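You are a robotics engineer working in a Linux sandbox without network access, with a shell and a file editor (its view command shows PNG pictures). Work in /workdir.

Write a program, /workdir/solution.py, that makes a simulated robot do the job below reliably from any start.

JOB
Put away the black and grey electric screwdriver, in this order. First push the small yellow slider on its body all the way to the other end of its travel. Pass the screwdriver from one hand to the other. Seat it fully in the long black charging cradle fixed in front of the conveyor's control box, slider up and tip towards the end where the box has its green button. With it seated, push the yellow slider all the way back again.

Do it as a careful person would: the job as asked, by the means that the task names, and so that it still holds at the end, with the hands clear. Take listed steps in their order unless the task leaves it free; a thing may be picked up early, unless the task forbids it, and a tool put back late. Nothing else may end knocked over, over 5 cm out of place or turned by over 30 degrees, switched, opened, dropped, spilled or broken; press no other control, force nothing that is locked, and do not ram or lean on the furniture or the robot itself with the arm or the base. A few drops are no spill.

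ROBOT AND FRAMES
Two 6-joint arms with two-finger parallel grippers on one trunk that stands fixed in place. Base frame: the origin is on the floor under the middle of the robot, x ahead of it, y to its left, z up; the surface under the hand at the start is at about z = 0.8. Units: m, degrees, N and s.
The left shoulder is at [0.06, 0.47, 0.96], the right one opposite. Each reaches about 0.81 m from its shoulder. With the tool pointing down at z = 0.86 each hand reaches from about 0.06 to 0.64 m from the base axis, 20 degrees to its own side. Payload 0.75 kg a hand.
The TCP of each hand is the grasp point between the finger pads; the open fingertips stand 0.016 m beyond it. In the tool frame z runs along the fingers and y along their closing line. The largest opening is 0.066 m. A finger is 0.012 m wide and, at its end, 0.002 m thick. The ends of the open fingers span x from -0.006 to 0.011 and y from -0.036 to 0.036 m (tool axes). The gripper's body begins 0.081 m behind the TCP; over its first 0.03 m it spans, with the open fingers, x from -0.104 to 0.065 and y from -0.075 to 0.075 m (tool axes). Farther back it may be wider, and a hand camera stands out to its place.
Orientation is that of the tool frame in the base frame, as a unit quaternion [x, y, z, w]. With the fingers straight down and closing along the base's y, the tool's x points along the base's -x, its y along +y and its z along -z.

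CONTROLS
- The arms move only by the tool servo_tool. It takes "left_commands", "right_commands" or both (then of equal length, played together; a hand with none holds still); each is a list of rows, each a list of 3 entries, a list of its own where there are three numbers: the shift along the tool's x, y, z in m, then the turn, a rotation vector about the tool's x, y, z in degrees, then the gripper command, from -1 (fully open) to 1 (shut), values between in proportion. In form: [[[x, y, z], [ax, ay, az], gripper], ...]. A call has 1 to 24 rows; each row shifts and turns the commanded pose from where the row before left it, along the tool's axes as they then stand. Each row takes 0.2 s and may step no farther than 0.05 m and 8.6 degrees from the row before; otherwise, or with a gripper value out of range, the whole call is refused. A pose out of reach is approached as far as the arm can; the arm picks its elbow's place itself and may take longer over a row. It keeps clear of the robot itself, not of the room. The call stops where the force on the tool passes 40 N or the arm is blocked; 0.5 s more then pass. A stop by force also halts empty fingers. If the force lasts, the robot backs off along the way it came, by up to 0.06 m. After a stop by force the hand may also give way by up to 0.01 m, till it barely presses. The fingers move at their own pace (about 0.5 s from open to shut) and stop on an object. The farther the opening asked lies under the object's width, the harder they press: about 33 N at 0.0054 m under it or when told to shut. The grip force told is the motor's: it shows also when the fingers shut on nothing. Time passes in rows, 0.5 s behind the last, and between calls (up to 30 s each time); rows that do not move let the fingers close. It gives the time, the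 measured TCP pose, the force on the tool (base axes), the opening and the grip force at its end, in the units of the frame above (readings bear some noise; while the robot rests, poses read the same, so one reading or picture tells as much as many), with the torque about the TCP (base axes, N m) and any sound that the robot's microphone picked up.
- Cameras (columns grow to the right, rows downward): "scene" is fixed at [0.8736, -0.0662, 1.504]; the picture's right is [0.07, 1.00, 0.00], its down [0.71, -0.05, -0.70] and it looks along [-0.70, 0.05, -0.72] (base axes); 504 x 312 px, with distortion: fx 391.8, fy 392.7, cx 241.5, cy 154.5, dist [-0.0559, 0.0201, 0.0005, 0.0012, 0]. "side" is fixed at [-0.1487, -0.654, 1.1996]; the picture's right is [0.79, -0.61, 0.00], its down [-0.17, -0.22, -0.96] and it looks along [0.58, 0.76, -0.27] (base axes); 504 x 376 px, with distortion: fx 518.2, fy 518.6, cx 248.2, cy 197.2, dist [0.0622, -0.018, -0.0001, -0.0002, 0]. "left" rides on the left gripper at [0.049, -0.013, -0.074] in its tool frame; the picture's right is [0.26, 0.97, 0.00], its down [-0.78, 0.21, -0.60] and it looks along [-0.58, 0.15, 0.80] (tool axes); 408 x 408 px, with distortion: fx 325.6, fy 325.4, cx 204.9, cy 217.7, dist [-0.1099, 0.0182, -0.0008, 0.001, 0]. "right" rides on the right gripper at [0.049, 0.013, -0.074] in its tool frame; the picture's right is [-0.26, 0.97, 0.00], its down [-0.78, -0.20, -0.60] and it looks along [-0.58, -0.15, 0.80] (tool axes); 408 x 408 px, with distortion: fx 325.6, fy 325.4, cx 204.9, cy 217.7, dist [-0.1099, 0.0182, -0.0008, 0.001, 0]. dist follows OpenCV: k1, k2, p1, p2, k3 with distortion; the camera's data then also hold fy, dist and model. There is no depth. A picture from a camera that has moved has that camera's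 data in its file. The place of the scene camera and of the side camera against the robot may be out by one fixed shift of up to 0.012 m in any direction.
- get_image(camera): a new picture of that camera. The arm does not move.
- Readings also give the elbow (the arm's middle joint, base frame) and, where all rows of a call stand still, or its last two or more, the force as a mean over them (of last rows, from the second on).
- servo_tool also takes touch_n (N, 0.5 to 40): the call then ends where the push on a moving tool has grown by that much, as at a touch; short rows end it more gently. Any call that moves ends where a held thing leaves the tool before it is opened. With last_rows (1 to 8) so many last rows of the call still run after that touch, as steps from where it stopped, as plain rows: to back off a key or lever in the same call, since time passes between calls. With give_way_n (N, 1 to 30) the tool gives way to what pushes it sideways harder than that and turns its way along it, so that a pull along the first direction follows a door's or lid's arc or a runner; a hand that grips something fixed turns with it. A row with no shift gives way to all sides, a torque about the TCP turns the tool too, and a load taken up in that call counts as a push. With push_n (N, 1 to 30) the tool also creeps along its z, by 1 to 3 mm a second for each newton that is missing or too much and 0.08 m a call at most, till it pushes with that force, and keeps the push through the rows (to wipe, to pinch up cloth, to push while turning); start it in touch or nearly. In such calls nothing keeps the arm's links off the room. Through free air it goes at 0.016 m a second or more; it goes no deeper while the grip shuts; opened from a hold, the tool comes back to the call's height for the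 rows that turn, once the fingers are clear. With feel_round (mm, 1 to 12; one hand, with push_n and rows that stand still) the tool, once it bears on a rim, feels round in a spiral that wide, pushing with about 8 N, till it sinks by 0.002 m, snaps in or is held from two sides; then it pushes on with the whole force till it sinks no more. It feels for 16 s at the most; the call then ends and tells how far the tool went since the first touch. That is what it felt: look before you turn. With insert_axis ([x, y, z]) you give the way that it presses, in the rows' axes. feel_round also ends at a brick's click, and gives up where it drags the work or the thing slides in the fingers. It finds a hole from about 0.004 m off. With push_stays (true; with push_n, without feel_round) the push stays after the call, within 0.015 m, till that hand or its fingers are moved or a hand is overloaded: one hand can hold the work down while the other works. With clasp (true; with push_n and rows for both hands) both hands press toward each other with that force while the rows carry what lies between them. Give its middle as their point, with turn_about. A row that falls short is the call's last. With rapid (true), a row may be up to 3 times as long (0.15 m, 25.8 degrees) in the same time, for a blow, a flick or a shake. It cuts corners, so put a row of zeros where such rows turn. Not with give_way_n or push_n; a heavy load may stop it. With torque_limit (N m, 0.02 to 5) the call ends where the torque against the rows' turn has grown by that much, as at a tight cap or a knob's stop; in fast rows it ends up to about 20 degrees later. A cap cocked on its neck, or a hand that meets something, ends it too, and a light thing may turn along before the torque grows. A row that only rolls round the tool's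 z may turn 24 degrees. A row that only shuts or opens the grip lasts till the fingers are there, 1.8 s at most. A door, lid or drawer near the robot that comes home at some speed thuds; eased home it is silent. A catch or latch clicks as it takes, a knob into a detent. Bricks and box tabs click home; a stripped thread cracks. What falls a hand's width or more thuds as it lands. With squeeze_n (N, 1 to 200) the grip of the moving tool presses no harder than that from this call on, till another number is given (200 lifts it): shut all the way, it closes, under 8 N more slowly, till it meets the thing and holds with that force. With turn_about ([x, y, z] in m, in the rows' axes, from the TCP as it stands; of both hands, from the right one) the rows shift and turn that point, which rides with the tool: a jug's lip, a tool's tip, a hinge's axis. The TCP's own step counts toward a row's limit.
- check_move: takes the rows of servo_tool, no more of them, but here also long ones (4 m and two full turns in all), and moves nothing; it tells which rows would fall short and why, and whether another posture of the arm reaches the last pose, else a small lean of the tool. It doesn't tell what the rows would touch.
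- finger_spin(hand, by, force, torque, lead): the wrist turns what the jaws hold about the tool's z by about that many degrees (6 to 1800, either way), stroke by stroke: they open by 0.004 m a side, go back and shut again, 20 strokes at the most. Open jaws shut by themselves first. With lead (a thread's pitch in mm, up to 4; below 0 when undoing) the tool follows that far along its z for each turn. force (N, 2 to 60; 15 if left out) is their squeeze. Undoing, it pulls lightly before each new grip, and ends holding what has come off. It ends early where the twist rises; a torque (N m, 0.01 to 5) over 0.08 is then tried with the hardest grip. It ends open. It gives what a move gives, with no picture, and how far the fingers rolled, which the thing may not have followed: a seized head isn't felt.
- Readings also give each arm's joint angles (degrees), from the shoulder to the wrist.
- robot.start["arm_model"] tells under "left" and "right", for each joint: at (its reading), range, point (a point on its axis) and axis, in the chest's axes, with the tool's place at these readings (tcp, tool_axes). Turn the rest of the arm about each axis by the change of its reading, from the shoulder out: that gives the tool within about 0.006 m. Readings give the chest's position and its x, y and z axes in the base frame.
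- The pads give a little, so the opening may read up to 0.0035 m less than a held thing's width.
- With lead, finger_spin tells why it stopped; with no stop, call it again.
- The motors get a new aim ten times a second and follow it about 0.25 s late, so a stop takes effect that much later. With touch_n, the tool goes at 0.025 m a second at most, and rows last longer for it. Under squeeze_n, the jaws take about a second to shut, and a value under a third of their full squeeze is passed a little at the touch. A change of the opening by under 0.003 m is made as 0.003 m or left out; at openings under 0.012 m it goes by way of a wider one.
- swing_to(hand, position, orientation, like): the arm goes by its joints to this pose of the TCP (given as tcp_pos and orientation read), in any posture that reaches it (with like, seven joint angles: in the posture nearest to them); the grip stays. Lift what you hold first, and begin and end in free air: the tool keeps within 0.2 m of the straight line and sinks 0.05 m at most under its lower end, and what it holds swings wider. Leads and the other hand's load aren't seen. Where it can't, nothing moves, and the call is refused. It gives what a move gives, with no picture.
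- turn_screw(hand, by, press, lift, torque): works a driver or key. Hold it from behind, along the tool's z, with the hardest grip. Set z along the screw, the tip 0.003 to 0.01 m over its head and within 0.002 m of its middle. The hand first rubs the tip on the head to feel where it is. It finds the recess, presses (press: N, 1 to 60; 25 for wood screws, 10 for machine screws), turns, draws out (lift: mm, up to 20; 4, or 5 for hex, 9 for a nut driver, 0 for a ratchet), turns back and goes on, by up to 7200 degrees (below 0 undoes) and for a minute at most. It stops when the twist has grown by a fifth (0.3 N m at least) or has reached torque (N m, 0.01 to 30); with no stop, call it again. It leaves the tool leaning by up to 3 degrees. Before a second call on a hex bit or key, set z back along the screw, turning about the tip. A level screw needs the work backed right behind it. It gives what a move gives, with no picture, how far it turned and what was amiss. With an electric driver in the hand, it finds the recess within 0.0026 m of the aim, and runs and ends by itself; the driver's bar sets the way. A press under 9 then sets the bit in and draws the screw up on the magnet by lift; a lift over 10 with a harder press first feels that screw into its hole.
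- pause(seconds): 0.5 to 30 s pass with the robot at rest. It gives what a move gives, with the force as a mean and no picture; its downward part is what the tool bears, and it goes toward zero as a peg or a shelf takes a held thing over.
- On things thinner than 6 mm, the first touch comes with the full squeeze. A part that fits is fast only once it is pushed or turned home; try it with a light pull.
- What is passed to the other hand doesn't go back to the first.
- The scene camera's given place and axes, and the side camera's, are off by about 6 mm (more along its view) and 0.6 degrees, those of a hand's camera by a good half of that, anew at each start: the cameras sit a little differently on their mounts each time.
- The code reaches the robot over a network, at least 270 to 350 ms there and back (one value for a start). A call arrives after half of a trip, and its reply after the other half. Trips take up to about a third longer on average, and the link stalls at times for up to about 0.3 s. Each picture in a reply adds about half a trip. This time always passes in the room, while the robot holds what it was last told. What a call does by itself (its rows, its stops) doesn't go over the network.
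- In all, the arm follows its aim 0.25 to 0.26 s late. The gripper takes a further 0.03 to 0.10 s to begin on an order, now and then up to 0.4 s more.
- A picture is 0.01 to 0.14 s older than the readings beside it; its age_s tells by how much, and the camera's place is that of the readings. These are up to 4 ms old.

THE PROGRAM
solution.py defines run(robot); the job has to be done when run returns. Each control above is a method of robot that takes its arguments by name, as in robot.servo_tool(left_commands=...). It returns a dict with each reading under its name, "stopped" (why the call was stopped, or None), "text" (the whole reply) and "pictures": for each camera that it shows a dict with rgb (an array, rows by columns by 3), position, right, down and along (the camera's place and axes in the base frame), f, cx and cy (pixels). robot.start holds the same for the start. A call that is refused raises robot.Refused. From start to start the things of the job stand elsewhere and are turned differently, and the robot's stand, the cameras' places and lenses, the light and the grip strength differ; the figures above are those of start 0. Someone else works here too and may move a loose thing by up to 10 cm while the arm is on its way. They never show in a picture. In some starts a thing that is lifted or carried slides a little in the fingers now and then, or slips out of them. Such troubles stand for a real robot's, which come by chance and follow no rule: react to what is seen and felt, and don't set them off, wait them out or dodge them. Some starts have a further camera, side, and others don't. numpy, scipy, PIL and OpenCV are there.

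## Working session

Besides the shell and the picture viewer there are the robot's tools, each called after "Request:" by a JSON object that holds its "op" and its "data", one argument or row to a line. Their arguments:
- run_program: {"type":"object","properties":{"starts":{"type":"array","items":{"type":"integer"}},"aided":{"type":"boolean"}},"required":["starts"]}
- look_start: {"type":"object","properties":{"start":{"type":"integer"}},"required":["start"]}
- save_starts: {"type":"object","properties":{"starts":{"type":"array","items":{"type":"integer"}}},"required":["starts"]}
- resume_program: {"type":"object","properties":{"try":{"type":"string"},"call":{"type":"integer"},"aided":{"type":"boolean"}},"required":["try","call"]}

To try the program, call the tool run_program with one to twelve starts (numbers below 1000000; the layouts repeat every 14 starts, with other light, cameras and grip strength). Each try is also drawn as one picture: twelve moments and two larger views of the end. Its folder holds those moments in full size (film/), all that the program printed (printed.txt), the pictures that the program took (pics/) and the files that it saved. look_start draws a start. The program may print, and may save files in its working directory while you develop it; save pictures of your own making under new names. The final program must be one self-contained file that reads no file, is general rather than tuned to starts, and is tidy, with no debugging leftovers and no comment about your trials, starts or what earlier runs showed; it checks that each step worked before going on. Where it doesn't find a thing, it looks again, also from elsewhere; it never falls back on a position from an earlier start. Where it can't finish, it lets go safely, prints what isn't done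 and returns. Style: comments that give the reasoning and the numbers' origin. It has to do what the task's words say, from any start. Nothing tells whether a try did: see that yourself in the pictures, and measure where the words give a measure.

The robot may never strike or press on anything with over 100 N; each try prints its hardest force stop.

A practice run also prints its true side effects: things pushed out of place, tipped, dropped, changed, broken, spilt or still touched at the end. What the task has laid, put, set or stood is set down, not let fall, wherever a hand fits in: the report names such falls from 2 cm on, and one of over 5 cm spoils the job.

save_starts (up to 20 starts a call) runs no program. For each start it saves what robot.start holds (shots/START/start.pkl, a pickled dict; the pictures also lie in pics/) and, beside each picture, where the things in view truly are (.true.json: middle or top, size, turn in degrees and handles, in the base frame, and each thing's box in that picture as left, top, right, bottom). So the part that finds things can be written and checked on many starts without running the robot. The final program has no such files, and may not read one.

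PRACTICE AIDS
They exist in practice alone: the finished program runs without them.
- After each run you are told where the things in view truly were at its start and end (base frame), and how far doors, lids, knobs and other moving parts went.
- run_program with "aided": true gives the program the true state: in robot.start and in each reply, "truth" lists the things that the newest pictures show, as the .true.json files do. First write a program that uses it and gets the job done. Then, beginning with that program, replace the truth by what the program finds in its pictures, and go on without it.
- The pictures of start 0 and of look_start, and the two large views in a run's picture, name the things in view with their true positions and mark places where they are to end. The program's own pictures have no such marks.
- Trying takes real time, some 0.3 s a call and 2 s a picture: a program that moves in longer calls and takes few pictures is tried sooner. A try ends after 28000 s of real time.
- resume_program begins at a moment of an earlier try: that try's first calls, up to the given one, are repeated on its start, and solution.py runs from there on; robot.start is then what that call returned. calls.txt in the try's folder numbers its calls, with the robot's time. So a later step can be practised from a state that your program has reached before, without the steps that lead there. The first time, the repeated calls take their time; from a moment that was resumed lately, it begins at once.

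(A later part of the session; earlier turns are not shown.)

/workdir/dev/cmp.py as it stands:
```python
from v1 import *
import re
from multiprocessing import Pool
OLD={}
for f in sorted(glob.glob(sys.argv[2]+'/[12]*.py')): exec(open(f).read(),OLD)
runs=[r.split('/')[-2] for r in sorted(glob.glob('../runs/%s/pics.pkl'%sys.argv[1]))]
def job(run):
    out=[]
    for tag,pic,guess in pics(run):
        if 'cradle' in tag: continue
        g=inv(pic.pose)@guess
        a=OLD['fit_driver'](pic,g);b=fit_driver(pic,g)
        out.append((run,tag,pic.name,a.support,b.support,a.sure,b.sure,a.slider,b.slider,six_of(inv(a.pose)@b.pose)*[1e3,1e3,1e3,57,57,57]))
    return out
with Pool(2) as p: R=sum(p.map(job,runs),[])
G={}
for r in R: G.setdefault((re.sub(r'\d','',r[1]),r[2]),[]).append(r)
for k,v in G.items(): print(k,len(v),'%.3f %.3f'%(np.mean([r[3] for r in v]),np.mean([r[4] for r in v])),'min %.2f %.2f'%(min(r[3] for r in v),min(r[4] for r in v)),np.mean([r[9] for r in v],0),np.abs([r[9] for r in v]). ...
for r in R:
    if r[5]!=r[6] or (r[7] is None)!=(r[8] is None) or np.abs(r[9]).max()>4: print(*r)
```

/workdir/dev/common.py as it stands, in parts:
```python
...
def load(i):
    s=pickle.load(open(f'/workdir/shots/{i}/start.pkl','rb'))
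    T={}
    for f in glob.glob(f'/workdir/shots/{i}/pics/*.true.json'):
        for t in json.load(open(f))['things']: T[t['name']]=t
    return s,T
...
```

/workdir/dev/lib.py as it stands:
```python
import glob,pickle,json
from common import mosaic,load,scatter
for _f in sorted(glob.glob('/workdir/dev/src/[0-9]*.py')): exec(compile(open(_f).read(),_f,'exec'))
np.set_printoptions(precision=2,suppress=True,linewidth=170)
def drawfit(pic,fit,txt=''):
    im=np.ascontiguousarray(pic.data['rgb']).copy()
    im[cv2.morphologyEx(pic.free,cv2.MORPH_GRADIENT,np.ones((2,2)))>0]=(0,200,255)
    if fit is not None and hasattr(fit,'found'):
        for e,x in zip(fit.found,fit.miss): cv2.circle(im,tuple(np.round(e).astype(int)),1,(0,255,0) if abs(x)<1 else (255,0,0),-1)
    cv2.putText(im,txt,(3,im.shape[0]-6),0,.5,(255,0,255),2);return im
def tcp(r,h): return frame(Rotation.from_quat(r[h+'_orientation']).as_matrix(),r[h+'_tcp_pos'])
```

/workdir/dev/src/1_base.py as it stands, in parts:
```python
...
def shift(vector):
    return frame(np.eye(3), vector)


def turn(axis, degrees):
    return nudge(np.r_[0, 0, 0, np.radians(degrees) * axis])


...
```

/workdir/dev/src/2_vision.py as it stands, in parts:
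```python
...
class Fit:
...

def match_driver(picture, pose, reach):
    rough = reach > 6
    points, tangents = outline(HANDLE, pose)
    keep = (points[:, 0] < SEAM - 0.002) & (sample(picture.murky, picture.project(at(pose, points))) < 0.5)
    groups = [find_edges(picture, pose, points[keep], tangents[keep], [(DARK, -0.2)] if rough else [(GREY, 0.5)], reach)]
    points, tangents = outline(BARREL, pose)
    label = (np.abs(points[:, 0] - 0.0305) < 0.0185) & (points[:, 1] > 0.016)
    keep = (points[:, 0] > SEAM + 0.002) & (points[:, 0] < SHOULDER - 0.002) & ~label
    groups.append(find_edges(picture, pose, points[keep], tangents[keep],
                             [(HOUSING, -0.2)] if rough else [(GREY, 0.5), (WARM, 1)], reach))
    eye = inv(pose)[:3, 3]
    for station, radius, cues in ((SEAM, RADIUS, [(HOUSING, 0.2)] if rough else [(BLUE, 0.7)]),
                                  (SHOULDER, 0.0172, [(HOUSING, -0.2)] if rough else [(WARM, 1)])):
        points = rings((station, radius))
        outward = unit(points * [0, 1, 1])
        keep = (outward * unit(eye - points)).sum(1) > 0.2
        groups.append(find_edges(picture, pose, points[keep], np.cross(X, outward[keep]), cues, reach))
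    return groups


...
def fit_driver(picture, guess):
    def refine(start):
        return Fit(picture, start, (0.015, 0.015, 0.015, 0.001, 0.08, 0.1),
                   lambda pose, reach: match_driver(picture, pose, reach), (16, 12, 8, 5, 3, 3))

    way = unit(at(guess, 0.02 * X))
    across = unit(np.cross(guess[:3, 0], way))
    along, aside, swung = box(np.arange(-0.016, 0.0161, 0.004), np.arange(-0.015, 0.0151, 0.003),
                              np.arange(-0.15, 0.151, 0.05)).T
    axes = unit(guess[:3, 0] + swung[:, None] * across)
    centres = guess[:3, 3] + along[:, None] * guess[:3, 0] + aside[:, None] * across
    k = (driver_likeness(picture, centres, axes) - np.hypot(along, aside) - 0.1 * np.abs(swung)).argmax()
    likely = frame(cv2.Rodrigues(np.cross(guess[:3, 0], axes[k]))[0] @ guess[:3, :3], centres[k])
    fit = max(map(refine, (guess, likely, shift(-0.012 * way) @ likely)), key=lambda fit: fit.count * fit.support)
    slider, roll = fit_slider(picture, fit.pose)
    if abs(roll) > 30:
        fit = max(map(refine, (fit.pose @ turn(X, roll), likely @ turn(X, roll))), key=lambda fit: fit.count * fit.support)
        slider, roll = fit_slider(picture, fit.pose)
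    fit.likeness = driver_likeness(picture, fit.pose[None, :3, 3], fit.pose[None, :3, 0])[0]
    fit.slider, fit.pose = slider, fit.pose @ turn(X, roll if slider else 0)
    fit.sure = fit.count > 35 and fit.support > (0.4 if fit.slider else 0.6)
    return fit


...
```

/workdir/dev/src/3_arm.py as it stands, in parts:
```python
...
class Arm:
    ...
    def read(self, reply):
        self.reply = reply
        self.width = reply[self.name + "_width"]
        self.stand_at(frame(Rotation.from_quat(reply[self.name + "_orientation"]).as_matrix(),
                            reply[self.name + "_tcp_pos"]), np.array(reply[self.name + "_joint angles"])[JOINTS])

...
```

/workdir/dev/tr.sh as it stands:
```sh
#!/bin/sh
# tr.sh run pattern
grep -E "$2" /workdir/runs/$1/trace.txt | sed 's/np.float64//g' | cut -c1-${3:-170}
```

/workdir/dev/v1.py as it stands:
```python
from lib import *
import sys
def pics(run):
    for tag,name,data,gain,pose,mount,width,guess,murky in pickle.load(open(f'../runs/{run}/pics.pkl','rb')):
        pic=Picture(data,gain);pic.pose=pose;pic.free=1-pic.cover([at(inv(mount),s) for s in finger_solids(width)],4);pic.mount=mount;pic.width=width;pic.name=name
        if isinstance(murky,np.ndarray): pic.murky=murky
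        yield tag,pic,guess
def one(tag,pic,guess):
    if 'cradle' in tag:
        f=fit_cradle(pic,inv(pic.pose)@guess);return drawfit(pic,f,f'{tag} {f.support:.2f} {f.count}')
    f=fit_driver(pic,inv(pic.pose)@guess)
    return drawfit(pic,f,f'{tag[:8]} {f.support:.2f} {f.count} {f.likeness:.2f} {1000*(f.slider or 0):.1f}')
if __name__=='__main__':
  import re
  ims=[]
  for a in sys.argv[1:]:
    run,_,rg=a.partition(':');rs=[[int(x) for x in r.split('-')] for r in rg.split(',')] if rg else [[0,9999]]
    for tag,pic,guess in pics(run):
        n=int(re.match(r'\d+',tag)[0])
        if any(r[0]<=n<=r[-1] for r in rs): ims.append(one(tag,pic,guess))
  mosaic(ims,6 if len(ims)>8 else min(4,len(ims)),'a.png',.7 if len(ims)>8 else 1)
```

```bash
cd /workdir/dev; ./tr.sh 019_start8 '.' 230 | awk '/SCENARIO/{f=1} f' | cut -c1-215 | head -110
```

```text
77 SCENARIO -1 2 True | TRUE [0.373, -0.006, 0.819] y-93.0 t63 s0.009
77 TROUBLE setup done | TRUE [0.373, -0.006, 0.819] y-93.0 t63 s0.009
79 play left 22 dq [-37.01 -43.31  33.88  10.59  39.31  50.37] short [ 0.41  0.54 -0.89] mm [1.99 0.79 1.9 ] [10.6, -6.1, 0.9] 119
83 hints [(0.78, array([ 0.39, -0.02,  0.83])), (0.74, array([ 0.36, -0.02,  0.81]))]
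84 play right 16 dq [ 29.33  55.45 -69.91   0.4   14.11 -23.68] short [ 0.26 -1.6   1.3 ] mm [-2.92  0.08  8.1 ] [-15.2, -20.2, -5.9] 48
85 peer [ 0.39 -0.02  0.83] 0.7233
86 see right OK 0.87 125 slider 0.0287 (374.2 -12.0 815.8 h88.0 s-2.2 r-66.3) tip [ -36.75 -119.07   49.42] | TRUE [0.373, -0.006, 0.819] y-93.0 t63 s0.009
87 play right 13 dq [  1.19  -5.1   23.67  11.75 -33.84  51.17] short [0.07 0.2  0.13] mm [-1.65  0.06 -2.61] [11.7, 15.2, -2.4] 71
88 see right OK 0.92 132 slider 0.0278 (378.2 -8.8 816.5 h87.5 s0.2 r-65.4) tip [ 17.93 -51.3   50.71] | TRUE [0.373, -0.006, 0.819] y-93.0 t63 s0.009
88 AWKWARD the slider does not face up | TRUE [0.373, -0.006, 0.819] y-93.0 t63 s0.009
89 play right 21 dq [  7.59   5.63  -7.26 -31.39   9.55 -71.38] short [-0.01  0.02  0.01] mm [ 0.78  0.26 -0.02] [11.8, 21.8, -1.7] 64
90 see right OK 0.88 136 slider 0.0284 (376.3 -11.2 815.7 h86.8 s-0.7 r-65.5) tip [ -3.68 -49.28  19.69] | TRUE [0.373, -0.006, 0.819] y-93.0 t63 s0.009
91 play right 3 dq [ 0.17  2.01  1.46 -1.04 -2.53  1.93] short [-0.11  0.1  -0.59] mm [0.93 0.05 1.92] [1.5, 2.8, 5.8] 66
92 see right OK 0.77 136 slider 0.0287 (377.1 -10.6 816.1 h86.8 s0.4 r-65.8) tip [ -4.6  -22.86  10.07] | TRUE [0.373, -0.006, 0.819] y-93.0 t63 s0.009
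93 play right 5 dq [-0.3   2.66  1.6  -0.57 -4.25  1.49] short [ 0.24 -0.47  1.44] mm [-4.2  -0.22 -2.94] [1.2, 7.2, 11.9] 67
94 play right 2 dq [ 0.24 -0.46  1.44  0.21 -1.22  0.63] short [ 0.16  0.52 -0.38] mm [-1.09  0.19 -3.05] [11.3, 19.1, -3.9] 69
95 play right 2 dq [ 0.16  0.52 -0.38 -0.08  0.4  -0.36] short [-0.13  0.09  0.36] mm [-0.19 -0.32 -2.95] [-8.1, -17.3, 6.0] 68
96 play right 2 dq [-0.13  0.09  0.36  0.32 -0.59  0.04] short [0.04 0.26 0.04] mm [-0.39 -0.51 -2.64] [2.8, 7.0, 18.8] 68
97 width 0.0401
98 see right OK 0.67 122 slider 0.0292 (374.3 -10.7 816.7 h86.4 s0.2 r-68.0) tip [-3.82  6.16 -6.69] | TRUE [0.37, -0.006, 0.819] y-93.0 t65 s0.009
99 play right 4 dq [ 0.   -2.38 -1.5   0.62  3.68 -1.39] short [ 0.09 -1.19 -0.87] mm [ 2.6   4.89 16.02] [2.1, 2.8, -12.7] 68
100 play right 4 dq [ 0.09 -1.19 -0.86 -0.2   0.42 -0.77] short [-0.02 -0.09  0.48] mm [ 0.09 -1.22 -1.38] [4.6, 9.0, -10.9] 66
101 play right 13 dq [-11.73  11.15 -19.99  38.69  20.89   5.8 ] short [ 0.03 -0.45  1.01] mm [-2.49  0.16 -0.04] [-18.9, -21.4, -3.7] 45
102 play right 7 dq [ 0.03  1.52  3.02  0.67 -4.24 -1.38] short [ 0.18  0.97 -0.29] mm [-0.49  0.86 -8.44] [-0.6, -3.9, 10.5] 49
104 play right 4 dq [-0.   -1.84 -2.26 -0.12  3.84  1.45] short [ 0.01  0.43 -1.  ] mm [-0.4 -1.1  0.9] [1.6, 0.6, -8.2] 47
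105 play right 4 dq [-0.25 -7.63  4.67 -0.25  3.6   0.38] short [-0.18  0.63 -1.42] mm [4.17 1.25 0.9 ] [2.4, 3.4, -7.0] 54
110 hints [(0.87, array([0.37, 0.  , 0.8 ])), (0.68, array([ 0.37, -0.01,  0.82])), (0.68, array([ 0.36, -0.  ,  0.82]))]
111 play right 5 dq [  6.77  -0.33 -13.52 -19.83   9.85  13.22] short [ 0.14 -0.96  1.81] mm [-2.3  -1.73 -0.2 ] [-15.5, -24.5, -7.8] 38
112 peer [0.37 0.   0.8 ] 0.8397
113 see right OK 1.0 121 slider 0.028 (367.7 -5.9 817.1 h60.2 s-0.9 r1.2) tip [-19.43   5.31 136.58] | TRUE [0.366, -0.005, 0.819] y-121.0 t0 s0.009
114 play right 20 dq [ -1.61  -9.35  29.64   3.31 -39.06  83.47] short [-0.19 -0.08  0.16] mm [ 0.49 -0.73  0.03] [9.7, 12.7, -3.0] 68
115 see right OK 1.0 134 slider 0.0276 (372.8 -9.4 815.5 h59.2 s0.2 r-0.3) tip [18.64  3.19 81.06] | TRUE [0.366, -0.005, 0.819] y-121.0 t0 s0.009
115 JOINTWAY right [54.73 34.9  68.37  4.05 60.2  83.31] [  61.46   25.27   95.07  -25.56   36.89 -164.76]
118 play right 54 dq [   6.74   -9.63   26.7   -29.61  -23.31 -248.08] short [0.05 0.   0.23] mm [-0.61 -1.14 -1.3 ] [8.9, 14.5, -3.7] 95
119 see right OK 0.96 177 slider 0.0276 (374.1 -14.1 815.8 h58.3 s0.4 r-1.5) tip [-16.82   0.17  53.3 ] | TRUE [0.366, -0.005, 0.819] y-121.0 t0 s0.009
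120 play right 3 dq [ 0.52  2.43  2.12 -6.3  -3.19  6.83] short [ 0.15 -0.31  0.4 ] mm [-0.91 -1.4   0.93] [1.3, 1.3, 6.3] 97
121 see right OK 0.95 188 slider 0.0276 (373.3 -14.3 816.6 h58.1 s0.4 r-0.1) tip [-19.41  -1.65  24.98] | TRUE [0.366, -0.005, 0.819] y-121.0 t0 s0.009
122 play right 5 dq [ 0.1   3.62  1.59 -6.21 -4.55  7.23] short [-0.25  0.24  0.3 ] mm [ 0.23 -2.03 -3.71] [-4.4, -5.2, 11.1] 99
123 play right 2 dq [-0.25  0.24  0.3   0.25 -0.42  0.05] short [-0.16  0.24  0.17] mm [ 0.02 -2.44 -3.41] [-6.3, -5.4, 13.8] 99
124 width 0.0374
125 see right OK 0.91 157 slider None (375.0 -15.6 816.8 h57.9 s0.5 r-0.0) tip [-19.63  -2.81  -7.99] | TRUE [0.366, -0.005, 0.819] y-121.0 t0 s0.009
126 play right 4 dq [ 0.   -3.49 -0.89  4.34  3.55 -5.04] short [ 0.34 -1.36  0.43] mm [-1.05  2.35 10.73] [1.2, 0.6, -13.7] 98
127 play right 3 dq [ 0.34 -1.36  0.43 -0.87 -0.22  0.9 ] short [-0.26  0.23 -0.17] mm [ 1.95 -1.35 -1.37] [7.2, 16.2, -10.9] 98
127 JOINTWAY right [  61.96   27.42   98.43  -33.73   32.07 -155.5 ] [ 29.53  17.75 111.45  39.38  28.72  83.79]
129 STOPPED stopped in row 5 (right hand): the arm was blocked; the commanded pose is now the measured one
129 TROUBLE stopped in row 5 (right hand): the arm was blocked; the commanded pose is now the measured one | TRUE [0.406, -0.072, 0.871] y162.0 t62 s0.009
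129 JOINTWAY right [ 52.65  21.18  99.8   -7.34  32.   -73.71] [ 40.77  46.16  69.29  44.75  74.88 122.04]
130 STOPPED stopped in row 11 (right hand): the arm was blocked; the commanded pose is now the measured one
130 TROUBLE stopped in row 11 (right hand): the arm was blocked; the commanded pose is now the measured one | TRUE [0.411, -0.062, 0.878] y155.0 t63 s0.009
130 JOINTWAY right [ 52.86  22.81  95.05  -5.27  35.32 -64.82] [ 40.65  46.54  68.8   45.02  75.53 122.27]
131 STOPPED stopped in row 10 (right hand): the arm was blocked; the commanded pose is now the measured one
131 TROUBLE stopped in row 10 (right hand): the arm was blocked; the commanded pose is now the measured one | TRUE [0.418, -0.056, 0.888] y150.0 t66 s0.009
131 JOINTWAY right [ 52.41  23.37  91.52  -3.57  37.46 -59.71] [ 40.5   47.03  68.16  45.37  76.38 122.58]
132 STOPPED stopped in row 10 (right hand): the arm was blocked; the commanded pose is now the measured one
132 TROUBLE stopped in row 10 (right hand): the arm was blocked; the commanded pose is now the measured one | TRUE [0.425, -0.052, 0.897] y145.0 t69 s0.009
132 JOINTWAY right [ 51.8   23.95  87.99  -2.41  40.02 -54.38] [ 40.51  47.01  68.19  45.35  76.34 122.56]
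133 STOPPED stopped in row 10 (right hand): the arm was blocked; the commanded pose is now the measured one
133 TROUBLE stopped in row 10 (right hand): the arm was blocked; the commanded pose is now the measured one | TRUE [0.43, -0.048, 0.905] y140.0 t71 s0.009
133 JOINTWAY right [ 51.33  24.68  84.72  -1.33  42.27 -48.4 ] [ 40.65  46.55  68.79  45.02  75.55 122.28]
134 STOPPED stopped in row 10 (right hand): the arm was blocked; the commanded pose is now the measured one
134 TROUBLE stopped in row 10 (right hand): the arm was blocked; the commanded pose is now the measured one | TRUE [0.44, -0.047, 0.913] y135.0 t75 s0.009
134 JOINTWAY right [ 50.45  25.24  81.48  -0.71  44.43 -41.29] [ 40.88  45.82  69.74  44.5   74.29 121.83]
135 STOPPED stopped in row 10 (right hand): the arm was blocked; the commanded pose is now the measured one
135 TROUBLE stopped in row 10 (right hand): the arm was blocked; the commanded pose is now the measured one | TRUE [0.451, -0.053, 0.92] y127.0 t75 s0.009
135 JOINTWAY right [ 48.84  25.78  78.31   0.19  46.96 -34.5 ] [ 41.43  44.2   71.88  43.35  71.39 120.89]
136 STOPPED stopped in row 11 (right hand): the arm was blocked; the commanded pose is now the measured one
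136 TROUBLE stopped in row 11 (right hand): the arm was blocked; the commanded pose is now the measured one | TRUE [0.46, -0.055, 0.926] y122.0 t79 s0.009
137 STOPPED stopped in row 12 (right hand): the held thing left the tool; the commanded pose is now the measured one
137 TROUBLE stopped in row 12 (right hand): the held thing left the tool; the commanded pose is now the measured one | TRUE [0.474, -0.011, 0.823] y109.0 t63 s0.009
142 hints [(0.75, array([ 0.49, -0.01,  0.8 ])), (0.59, array([ 0.48, -0.01,  0.83])), (0.53, array([ 0.47, -0.  ,  0.8 ]))]
143 play right 8 dq [ -3.41  11.63 -27.07   3.96  34.81  -6.67] short [ 0.11 -0.12  0.6 ] mm [-0.1  -0.23 -2.1 ] [-19.0, -19.1, -8.0] 41
144 peer [ 0.49 -0.01  0.8 ] 0.6674
145 see right OK 0.85 105 slider 0.0276 (475.3 -15.8 816.5 h-69.2 s2.3 r66.1) tip [ 41.97  99.72 115.55] | TRUE [0.473, -0.011, 0.823] y109.0 t65 s0.009
146 play right 8 dq [  5.22   2.9    9.91 -15.16 -22.59  34.41] short [ 0.05 -0.49  0.13] mm [-0.61  1.06  4.18] [-8.9, -12.2, 1.3] 51
147 see right OK 0.79 118 slider 0.0277 (477.4 -20.1 819.4 h-70.0 s3.2 r65.1) tip [15.8  44.07 45.37] | TRUE [0.473, -0.011, 0.823] y109.0 t65 s0.009
147 AWKWARD the slider does not face up | TRUE [0.473, -0.011, 0.823] y109.0 t65 s0.009
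148 play right 20 dq [ -0.08   2.8   -2.94   1.3   -5.78 -89.47] short [-0.17 -0.26  0.99] mm [-0.48 -3.86 -3.1 ] [-16.6, -21.1, -1.0] 47
149 see right OK 0.9 139 slider 0.0271 (475.3 -20.2 820.5 h-70.7 s4.6 r65.1) tip [-3.43 51.57 18.18] | TRUE [0.473, -0.011, 0.823] y109.0 t65 s0.009
151 play right 3 dq [ 0.56  1.28  2.76 -2.14 -2.36  2.01] short [ 0.14  0.24 -0.75] mm [-0.5   2.8   1.49] [-2.1, -4.4, 3.9] 50
152 play right 2 dq [ 0.14  0.24 -0.74  0.23  0.27  0.03] short [-0.15  0.2  -0.39] mm [1.79 0.59 0.19] [-12.6, -15.4, 0.8] 50
153 play right 5 dq [-0.15  2.43  2.15 -0.4  -4.75  1.02] short [-0.    0.06  0.05] mm [-0.21 -1.21 -1.01] [-0.3, 1.7, 5.3] 52
154 width 0.0401
155 play right 6 dq [ 0.   -2.41 -2.91  0.62  5.17 -1.41] short [ 0.1  -0.94  0.8 ] mm [0.99 1.39 6.28] [1.0, 2.1, -11.8] 49
156 play right 2 dq [ 0.1  -0.93  0.79 -0.42 -0.99  0.29] short [-0.09  0.13 -0.35] mm [ 0.4  -1.1   0.28] [15.8, 19.3, -6.9] 50
156 JOINTWAY right [ 52.19  50.09  49.68 -13.54  65.98 -53.67] [ 62.77  39.22  72.34 -17.35  60.46 160.08]
159 play right 58 dq [ 10.58 -10.88  22.66  -3.81  -5.52 213.75] short [ 0.13  0.5  -0.63] mm [-1.7   2.38 -1.92] [9.6, 17.9, -8.2] 73
160 play right 7 dq [ 0.13  3.05  0.84 -0.23 -3.54  1.49] short [-0.05  0.47 -0.2 ] mm [-0.5  -0.13 -3.71] [-8.0, -16.5, 2.9] 74
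162 play right 6 dq [ 0.   -5.95 -5.94  1.86 11.35 -4.01] short [-0.    0.24  0.16] mm [-0.4 -1.1 -3.2] [1.1, 1.6, -7.9] 68
167 hints [(0.77, array([ 0.35, -0.01,  0.8 ])), (0.74, array([ 0.37, -0.01,  0.83])), (0.73, array([0.34, 0.01, 0.82]))]
169 play right 35 dq [  -6.18   -0.75  -11.39   18.87   21.48 -159.02] short [ 0.07 -0.73  1.01] mm [-1.33 -1.34  1.3 ] [-7.9, -10.6, -2.1] 56
170 peer [ 0.35 -0.01  0.8 ] 0.826
171 see right OK 0.91 142 slider 0.0286 (347.2 -0.8 818.3 h90.0 s-2.1 r0.5) tip [-38.97  12.07 133.06] | TRUE [0.347, 0.008, 0.819] y-91.0 t0 s0.009
172 play right 14 dq [ -2.19   0.96  10.96  12.02 -25.92  51.41] short [ 0.26 -0.33  0.14] mm [-1.22  1.32  2.43] [12.1, 16.9, 0.5] 67
173 see right OK 0.99 132 slider 0.0276 (351.7 4.2 817.3 h89.5 s-0.3 r-0.3) tip [14.17  1.84 79.28] | TRUE [0.347, 0.008, 0.819] y-91.0 t0 s0.009
174 play right 19 dq [ -0.38 -11.16  28.09   0.13 -30.17  81.22] short [-0.14 -0.42 -0.2 ] mm [ 0.34 -1.13  3.83] [11.6, 13.1, -3.9] 95
175 see right OK 0.97 178 slider 0.0276 (350.8 2.7 817.5 h89.3 s0.4 r-1.0) tip [-17.25  -2.2   48.12] | TRUE [0.347, 0.008, 0.819] y-91.0 t0 s0.009
176 play right 2 dq [ 0.08  1.45  2.58  1.33 -4.87 -1.58] short [ 0.11 -0.4   0.7 ] mm [-1.43 -1.76  0.07] [1.4, 1.1, 5.9] 97
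177 see right OK 0.96 186 slider 0.0277 (350.4 2.0 817.6 h89.2 s0.2 r-0.2) tip [-18.74  -1.96  26.34] | TRUE [0.347, 0.008, 0.819] y-91.0 t0 s0.009
178 play right 5 dq [ 0.05  3.6   1.88  3.35 -5.79 -3.74] short [-0.    0.19 -0.14] mm [ 1.4  -0.13 -0.95] [1.1, 1.7, 5.6] 100
179 width 0.0372
180 see right OK 0.94 164 slider None (349.5 1.7 817.3 h89.0 s0.3 r-0.0) tip [-21.13  -1.72  -7.31] | TRUE [0.345, 0.007, 0.819] y-91.0 t0 s0.009
181 play right 4 dq [-0.   -3.4  -0.95 -2.96  4.14  3.26] short [-0.24 -1.02  0.55] mm [ 1.21 -0.98  6.84] [1.4, 1.9, -13.0] 98
182 play right 2 dq [-0.24 -1.02  0.55  0.65 -0.34 -0.77] short [-0.04 -0.12  0.14] mm [ 0.41 -1.18  0.14] [9.9, 15.4, -9.3] 99
183 play right 15 dq [-26.    -7.27   8.45  19.76   9.82 -40.05] short [ 0.27  0.05 -0.29] mm [ 1.34  0.08 -0.1 ] [0.6, 0.8, -12.4] 108
184 see right OK 0.95 167 slider None (438.0 -157.3 865.8 h90.5 s0.9 r0.4) tip [-21.11  -1.71  -7.45] | TRUE [0.436, -0.155, 0.865] y-90.0 t2 s0.009
184 slid [-0.05 -0.    0.25 -0.   -0.28  0.02] 0.0372
185 play right 9 dq [ -4.01  11.19 -20.57  -6.44   9.36   4.6 ] short [-0.    0.05  0.06] mm [ 0.63 -0.4  -0.79] [-16.6, -5.4, -2.4] 87
186 play right 10 dq [-0.    4.08  1.84  3.22 -5.12 -4.72] short [0.11 0.16 0.18] mm [-1.57 -0.2  -2.69] [-6.2, -3.1, 6.1] 89
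186 lowered (0.2 -1.6 -0.1 h-0.0 s0.3 r-0.3) | TRUE [0.518, -0.154, 0.831] y-90.0 t1 s0.009
188 play right 8 dq [-0.   -5.6  -3.07 -4.69  7.29  6.63] short [0.08 0.34 0.13] mm [-1.1 -0.5 -4.3] [0.5, 1.3, -8.4] 86
```

View /workdir/runs/019_start8/film.png

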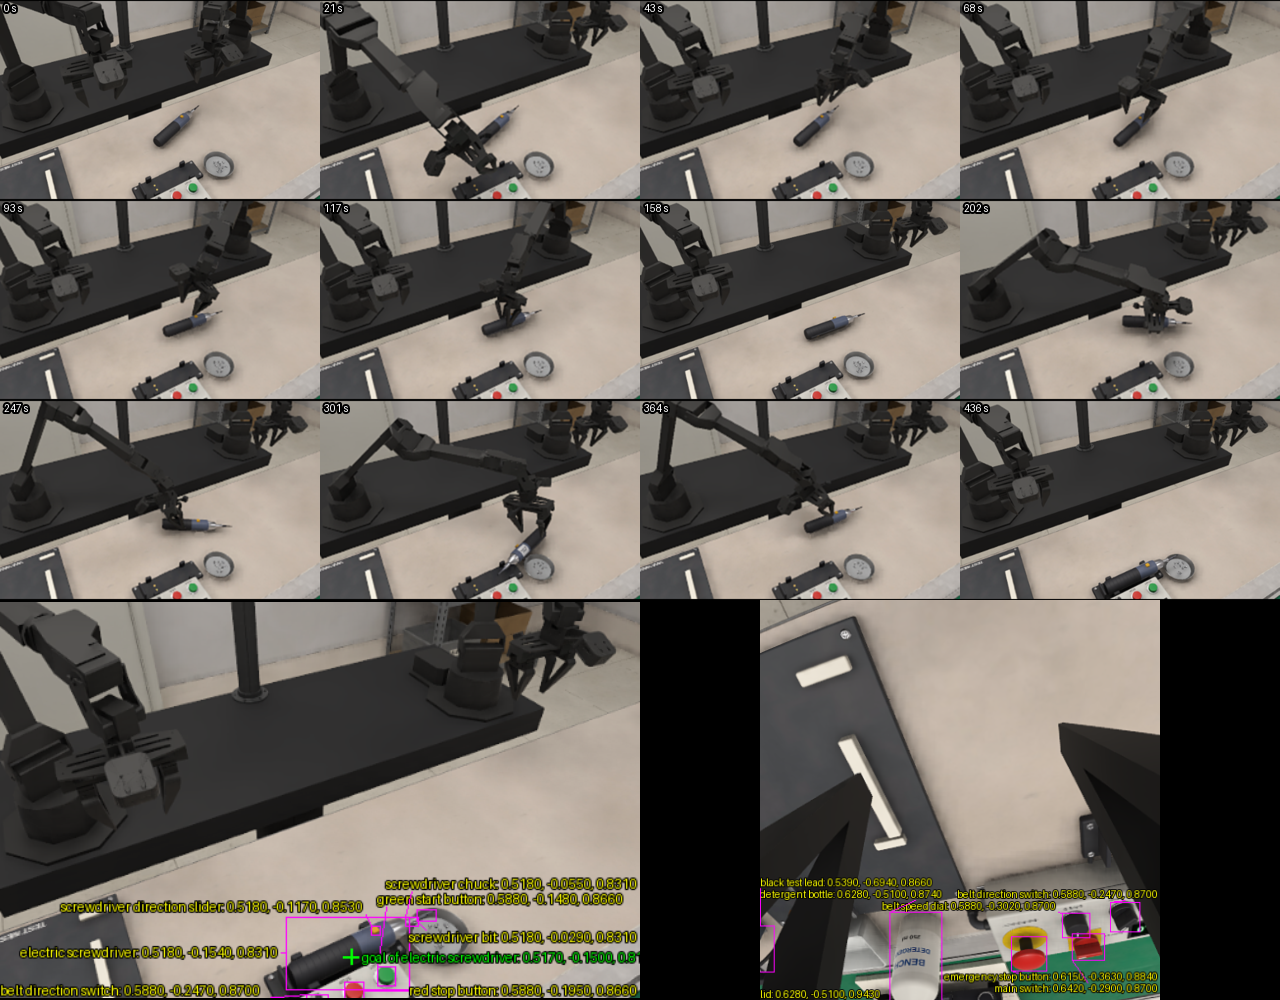

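```bash
cd /workdir/dev; grep -c JOINTWAY ../runs/01[2457]_*/trace.txt | tr '\n' ' '; echo; grep -h -B1 JOINTWAY ../runs/01[2457]_*/trace.txt | cut -c1-170 | head -30; python - <<'E'
import json,glob,pickle
for k in range(14):
    f=glob.glob(f'/workdir/shots/{k}/pics/*scene*.true.json')[0]
    T=json.load(open(f)); T=T if isinstance(T,list) else T.get('things',T)
    d={t['name']:t for t in T}
    print(k,d['electric screwdriver']['centre'],d['electric screwdriver']['yaw'],[ (t.get('top') or t.get('centre'),t.get('yaw')) for n,t in d.items() if 'cradle' in n or 'dish' in n])
s=pickle.load(open('/workdir/shots/0/start.pkl','rb'));print(s['arm_model']['right']['range'])
E
grep -E 'TROUBLE|JOINTWAY|AWK' ../runs/019_start[46]/trace.txt | cut -c1-220; ./tr.sh 019_start6 'see|unsure' 200 | awk '$1>=85 && $1<=115'
```

```text
../runs/012_start16/trace.txt:1 ../runs/012_start20/trace.txt:0 ../runs/012_start21/trace.txt:0 ../runs/012_start22/trace.txt:0 ../runs/012_start23/trace.txt:0 ../runs/012_start24/trace.txt:0 ../runs/014_start16/trace.txt:1 ../runs/014_start19/trace.txt:0 ../runs/014_start24/trace.txt:0 ../runs/014_start25/trace.txt:0 ../runs/014_start26/trace.txt:0 ../runs/014_start27/trace.txt:0 ../runs/015_start16/trace.txt:1 ../runs/015_start19/trace.txt:0 ../runs/015_start24/trace.txt:0 ../runs/015_start26/trace.txt:0 ../runs/015_start27/trace.txt:0 ../runs/017_start28/trace.txt:0 ../runs/017_start29/trace.txt:0 ../runs/017_start30/trace.txt:0 ../runs/017_start31/trace.txt:0 ../runs/017_start32/trace.txt:0 ../runs/017_start33/trace.txt:0 
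5 hints [(0.78, array([ 0.52, -0.09,  0.81])), (0.41, array([ 0.54, -0.11,  0.81]))]
5 JOINTWAY right [ 65.83  53.8   14.51  -0.1  111.86  65.75] [40.08 40.77 45.12  0.   94.16 -0.04]
--
5 hints [(0.78, array([ 0.52, -0.09,  0.81])), (0.41, array([ 0.54, -0.11,  0.81]))]
5 JOINTWAY right [ 65.83  53.8   14.51  -0.1  111.86  65.75] [40.08 40.77 45.12  0.   94.16 -0.04]
--
5 hints [(0.78, array([ 0.52, -0.09,  0.81])), (0.41, array([ 0.54, -0.11,  0.81]))]
5 JOINTWAY right [ 65.83  53.73  14.69  -0.1  111.77  65.75] [40.08 40.77 45.12  0.   94.16 -0.04]
0 [0.353, 0.069, 0.819] 10.0 [([0.517, -0.15, 0.812], -90.0), ([0.605, 0.136, 0.809], -90.0)]
1 [0.423, 0.151, 0.819] -65.0 [([0.517, -0.1, 0.812], -90.0), ([0.605, 0.101, 0.809], -90.0)]
2 [0.362, 0.305, 0.819] -73.0 [([0.517, -0.1, 0.812], -90.0), ([0.605, 0.184, 0.809], -90.0)]
3 [0.354, 0.117, 0.819] -39.0 [([0.517, -0.1, 0.812], -90.0), ([0.605, 0.193, 0.809], -90.0)]
4 [0.356, -0.068, 0.819] 0.0 [([0.517, -0.15, 0.812], -90.0), ([0.637, -0.015, 0.809], -90.0)]
5 [0.317, -0.114, 0.819] -72.0 [([0.567, -0.15, 0.812], -90.0), ([0.542, -0.015, 0.809], -90.0)]
6 [0.359, -0.042, 0.819] -106.0 [([0.567, -0.05, 0.812], -90.0), ([0.584, 0.085, 0.809], -90.0)]
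7 [0.289, -0.063, 0.819] -97.0 [([0.517, -0.15, 0.812], -90.0), ([0.549, -0.015, 0.809], -90.0)]
8 [0.352, -0.055, 0.819] -69.0 [([0.517, -0.15, 0.812], -90.0), ([0.538, -0.015, 0.809], -90.0)]
9 [0.324, -0.05, 0.819] -55.0 [([0.517, -0.15, 0.812], -90.0), ([0.605, 0.024, 0.809], -90.0)]
10 [0.339, -0.053, 0.819] -82.0 [([0.517, -0.1, 0.812], -90.0), ([0.518, 0.035, 0.809], -90.0)]
11 [0.376, 0.331, 0.819] 0.0 [([0.567, -0.1, 0.812], -90.0), ([0.655, 0.204, 0.809], -90.0)]
12 [0.368, 0.028, 0.819] -102.0 [([0.517, -0.05, 0.812], -90.0), ([0.508, 0.085, 0.809], -90.0)]
13 [0.43, -0.021, 0.819] -68.0 [([0.567, -0.15, 0.812], -90.0), ([0.655, -0.05, 0.809], -90.0)]
[[-175.0, 175.0], [-104.0, 70.0], [0.0, 0.0], [2.0, 178.0], [-175.0, 175.0], [-105.0, 126.0], [-175.0, 175.0]]
../runs/019_start4/trace.txt:99 TROUBLE setup done | TRUE [0.348, -0.013, 0.819] y-58.0 t63 s0.009
../runs/019_start4/trace.txt:109 AWKWARD the slider does not face up | TRUE [0.348, -0.013, 0.819] y-58.0 t63 s0.009
../runs/019_start4/trace.txt:120 JOINTWAY right [42.94 50.74 59.31 41.71 83.11 99.75] [  64.79   29.46  100.32  -60.45   23.18 -130.9 ]
../runs/019_start4/trace.txt:131 JOINTWAY right [  64.53   23.29   97.7   -45.92   27.94 -146.79] [58.29 41.59 43.71 -1.52 97.2   0.32]
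../runs/019_start4/trace.txt:137 JOINTWAY right [57.32 34.21 69.91 -0.6  57.54 89.72] [  64.77   26.27   94.37  -31.6    38.06 -156.25]
../runs/019_start4/trace.txt:149 JOINTWAY right [  64.67   28.31   98.37  -38.3    30.64 -149.52] [ 31.7   17.93 111.82  35.14  25.77  90.09]
../runs/019_start4/trace.txt:151 TROUBLE stopped in row 6 (right hand): the held thing left the tool; the commanded pose is now the measured one | TRUE [0.396, -0.054, 0.819] y177.0 t81 s0.009
../runs/019_start4/trace.txt:162 AWKWARD the slider does not face up | TRUE [0.396, -0.048, 0.819] y177.0 t63 s0.009
../runs/019_start4/trace.txt:171 JOINTWAY right [  47.11   31.53   84.3    16.57   49.62 -137.22] [ 63.76  40.11  71.13 -20.22  62.07 163.88]
../runs/019_start6/trace.txt:90 TROUBLE setup done | TRUE [0.372, -0.005, 0.819] y-84.0 t63 s0.009
../runs/019_start6/trace.txt:100 AWKWARD the slider does not face up | TRUE [0.372, -0.005, 0.819] y-84.0 t63 s0.009
../runs/019_start6/trace.txt:106 TROUBLE the screwdriver is no longer where it was | TRUE [0.372, -0.005, 0.819] y-84.0 t63 s0.009
../runs/019_start6/trace.txt:118 AWKWARD the slider does not face up | TRUE [0.372, -0.005, 0.819] y-84.0 t63 s0.009
98 see right OK 0.85 126 slider 0.0284 (353.6 15.2 812.6 h100.5 s2.0 r-60.4) tip [ -46.2  -107.62   88.56] | TRUE [0.372, -0.005, 0.819] y-84.0 t63 sNone
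100 see right OK 0.84 114 slider 0.0278 (370.8 5.7 817.0 h98.2 s-0.8 r-63.9) tip [ 20.21 -39.41  59.76] | TRUE [0.372, -0.005, 0.819] y-84.0 t63 s0.009
102 see right OK 0.61 75 slider None (356.9 -0.2 825.5 h99.3 s-5.4 r-63.9) tip [ -4.23 -47.01   3.63] | TRUE [0.372, -0.005, 0.819] y-84.0 t63 s0.009
104 see right OK 0.58 87 slider 0.0263 (353.3 -1.0 825.4 h98.7 s-6.4 r-49.8) tip [-11.03 -43.86  28.32] | TRUE [0.372, -0.005, 0.819] y-84.0 t63 s0.009
106 unsure 0.5647 96 None
106 see right FAIL 0.56 96 slider None (354.1 3.3 826.3 h97.5 s-0.6 r-51.3) tip [ -1.58 -23.53  15.74] | TRUE [0.372, -0.005, 0.819] y-84.0 t63 s0.009
114 see right OK 0.86 116 slider None (349.3 28.4 818.9 h100.7 s6.7 r-62.2) tip [ -49.08 -116.11   87.56] | TRUE [0.372, -0.005, 0.819] y-84.0 t63 s0.009
```

```bash
cd /workdir/dev; python v1.py 019_start6:100-106,114-126; ./tr.sh 019_start6 '.' 200 | awk '$1>=100 && $1<=106'
```

```text
100 see right OK 0.84 114 slider 0.0278 (370.8 5.7 817.0 h98.2 s-0.8 r-63.9) tip [ 20.21 -39.41  59.76] | TRUE [0.372, -0.005, 0.819] y-84.0 t63 s0.009
100 AWKWARD the slider does not face up | TRUE [0.372, -0.005, 0.819] y-84.0 t63 s0.009
101 play right 21 dq [  7.59   4.35  -5.09 -39.12   5.77 -59.74] short [-0.03 -0.12  0.32] mm [ 0.03 -1.12 -0.51] [10.9, 20.7, -2.5] 73
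102 see right OK 0.61 75 slider None (356.9 -0.2 825.5 h99.3 s-5.4 r-63.9) tip [ -4.23 -47.01   3.63] | TRUE [0.372, -0.005, 0.819] y-84.0 t63 s0.009
103 play right 2 dq [ 2.21 -0.32 -0.99 -2.55  6.22 -0.49] short [-0.35 -0.19  0.09] mm [ 0.62 -1.1   0.25] [1.0, -2.7, -9.1] 71
104 see right OK 0.58 87 slider 0.0263 (353.3 -1.0 825.4 h98.7 s-6.4 r-49.8) tip [-11.03 -43.86  28.32] | TRUE [0.372, -0.005, 0.819] y-84.0 t63 s0.009
105 play right 3 dq [ 0.76  3.07 -0.76 -0.49 -0.75  2.12] short [ 0.08  0.38 -0.39] mm [-0.24 -0.69 -1.51] [-7.2, -17.7, 2.1] 71
106 unsure 0.5647 96 None
106 see right FAIL 0.56 96 slider None (354.1 3.3 826.3 h97.5 s-0.6 r-51.3) tip [ -1.58 -23.53  15.74] | TRUE [0.372, -0.005, 0.819] y-84.0 t63 s0.009
106 TROUBLE the screwdriver is no longer where it was | TRUE [0.372, -0.005, 0.819] y-84.0 t63 s0.009
```

View /workdir/view/a.png

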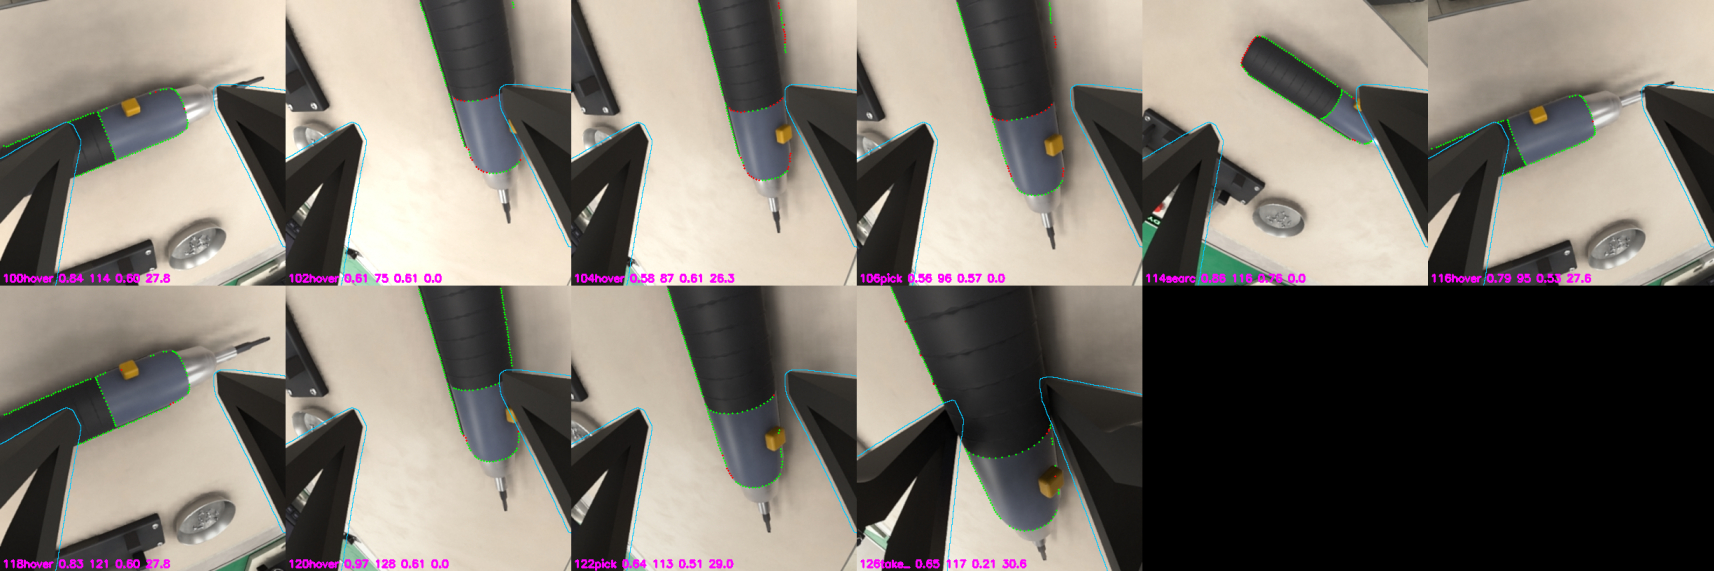

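```bash
cd /workdir/dev; rm -rf src_bak018; cp -r src src_bak; python - <<'E'
s=open('src/2_vision.py').read()
s=s.replace('''def match_driver(picture, pose, reach):
    rough = reach > 6
''','''def match_driver(picture, pose, reach, rough):
''')
s=s.replace('''    def refine(start):
        return Fit(picture, start, (0.015, 0.015, 0.015, 0.001, 0.08, 0.1),
                   lambda pose, reach: match_driver(picture, pose, reach), (16, 12, 8, 5, 3, 3))
''','''    def refine(start, rough_over=6):
        return Fit(picture, start, (0.015, 0.015, 0.015, 0.001, 0.08, 0.1),
                   lambda pose, reach: match_driver(picture, pose, reach, reach > rough_over), (16, 12, 8, 5, 3, 3))

    def best(*fits):
        return max(fits, key=lambda fit: fit.count * fit.support)
''')
s=s.replace('''    fit = max(map(refine, (guess, likely, shift(-0.012 * way) @ likely)), key=lambda fit: fit.count * fit.support)
''','''    fit = best(refine(guess), refine(likely), refine(shift(-0.012 * way) @ likely))
    fit = best(fit, refine(fit.pose, np.inf))
''')
s=s.replace('''        fit = max(map(refine, (fit.pose @ turn(X, roll), likely @ turn(X, roll))), key=lambda fit: fit.count * fit.support)
''','''        fit = best(refine(fit.pose @ turn(X, roll), np.inf), refine(likely @ turn(X, roll)))
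''')
open('src/2_vision.py','w').write(s)
E
time python cmp.py '01[79]_*' src_bak
```

```text
('search', 'left') 17 0.927 0.937 min 0.26 0.42 [-0.38  0.3  -1.13  0.   -0.73  0.23] [ 6.5   5.14 19.39  0.03 12.34  3.87]
('hover', 'left') 52 0.930 0.930 min 0.70 0.70 [ 0. -0. -0. -0.  0. -0.] [0.19 0.04 0.02 0.16 0.1  0.02]
('push_slider', 'left') 22 0.831 0.839 min 0.72 0.72 [ 0.01  0.06  0.12  0.02 -0.05  0.03] [0.31 0.54 1.12 0.39 1.33 0.66]
('pick', 'left') 29 0.947 0.948 min 0.79 0.79 [-0.02 -0.    0.   -0.   -0.01 -0.01] [0.64 0.09 0.11 0.08 0.24 0.25]
('take_hold', 'left') 29 0.798 0.805 min 0.38 0.54 [ 0.16 -0.2  -0.06 -1.32  0.17 -0.2 ] [ 6.83  3.23  2.84 34.14  4.93  4.53]
('check_hold', 'left') 9 0.650 0.650 min 0.17 0.17 [0. 0. 0. 0. 0. 0.] [0. 0. 0. 0. 0. 0.]
('hand_over', 'right') 24 0.908 0.909 min 0.88 0.88 [ 0.    0.    0.01 -0.   -0.01  0.  ] [0.03 0.01 0.15 0.   0.15 0.01]
('take_hold', 'right') 16 0.836 0.844 min 0.46 0.58 [-0.41  1.17  0.49 -1.58  0.08 -0.1 ] [ 6.53 18.7   7.77 25.32  1.36  1.54]
('check_hold', 'right') 19 0.957 0.957 min 0.94 0.94 [0. 0. 0. 0. 0. 0.] [0. 0. 0. 0. 0. 0.]
('check_seat', 'right') 22 0.971 0.971 min 0.92 0.92 [0. 0. 0. 0. 0. 0.] [0. 0. 0. 0. 0. 0.]
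('hover', 'right') 35 0.888 0.899 min 0.56 0.56 [ 0.19  0.19 -0.21 -0.   -0.11 -0.1 ] [6.81 6.65 7.42 0.07 4.01 3.41]
('push_slider', 'right') 22 0.834 0.834 min 0.66 0.66 [-0.    0.    0.01  0.    0.    0.  ] [0.23 0.32 0.69 0.11 0.45 0.2 ]
('search', 'right') 11 0.917 0.920 min 0.85 0.84 [ 0.04  0.06 -0.05  0.02 -0.01 -0.02] [0.37 0.61 0.51 0.13 0.17 0.15]
('pick', 'right') 9 0.840 0.841 min 0.56 0.57 [ 0.01  0.   -0.01 -0.17 -0.   -0.  ] [0.05 0.03 0.06 1.51 0.04 0.01]
017_start28 20search left 0.2608695652173913 0.41818181818181815 False False None None [ -6.5    5.14 -19.39   0.   -12.34   3.87]
019_start4 91take_hold left 0.7419354838709677 0.7717391304347826 True True None None [ -2.31  -3.23   1.06 -34.14   0.09  -1.38]
019_start4 118take_hold right 0.45622119815668205 0.5792079207920792 False True None 0.028338931492263464 [ -6.53  18.7    7.77 -25.32   1.36  -1.54]
019_start5 44take_hold left 0.37719298245614036 0.5405405405405406 False True 0.050808717197607225 0.028613522614947286 [ 6.83 -2.69 -2.84 -4.2   4.93 -4.53]
019_start6 102hover right 0.6097560975609756 0.9763779527559056 True True None None [ 6.81  6.65 -7.42  0.   -4.01 -3.41]
019_start6 106pick right 0.5647058823529412 0.5680473372781065 False True None 0.02594227002477523 [ 0.05  0.03 -0.06 -1.51 -0.04 -0.01]
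real	1m4.770s
user	2m7.300s
sys	0m0.401s
```

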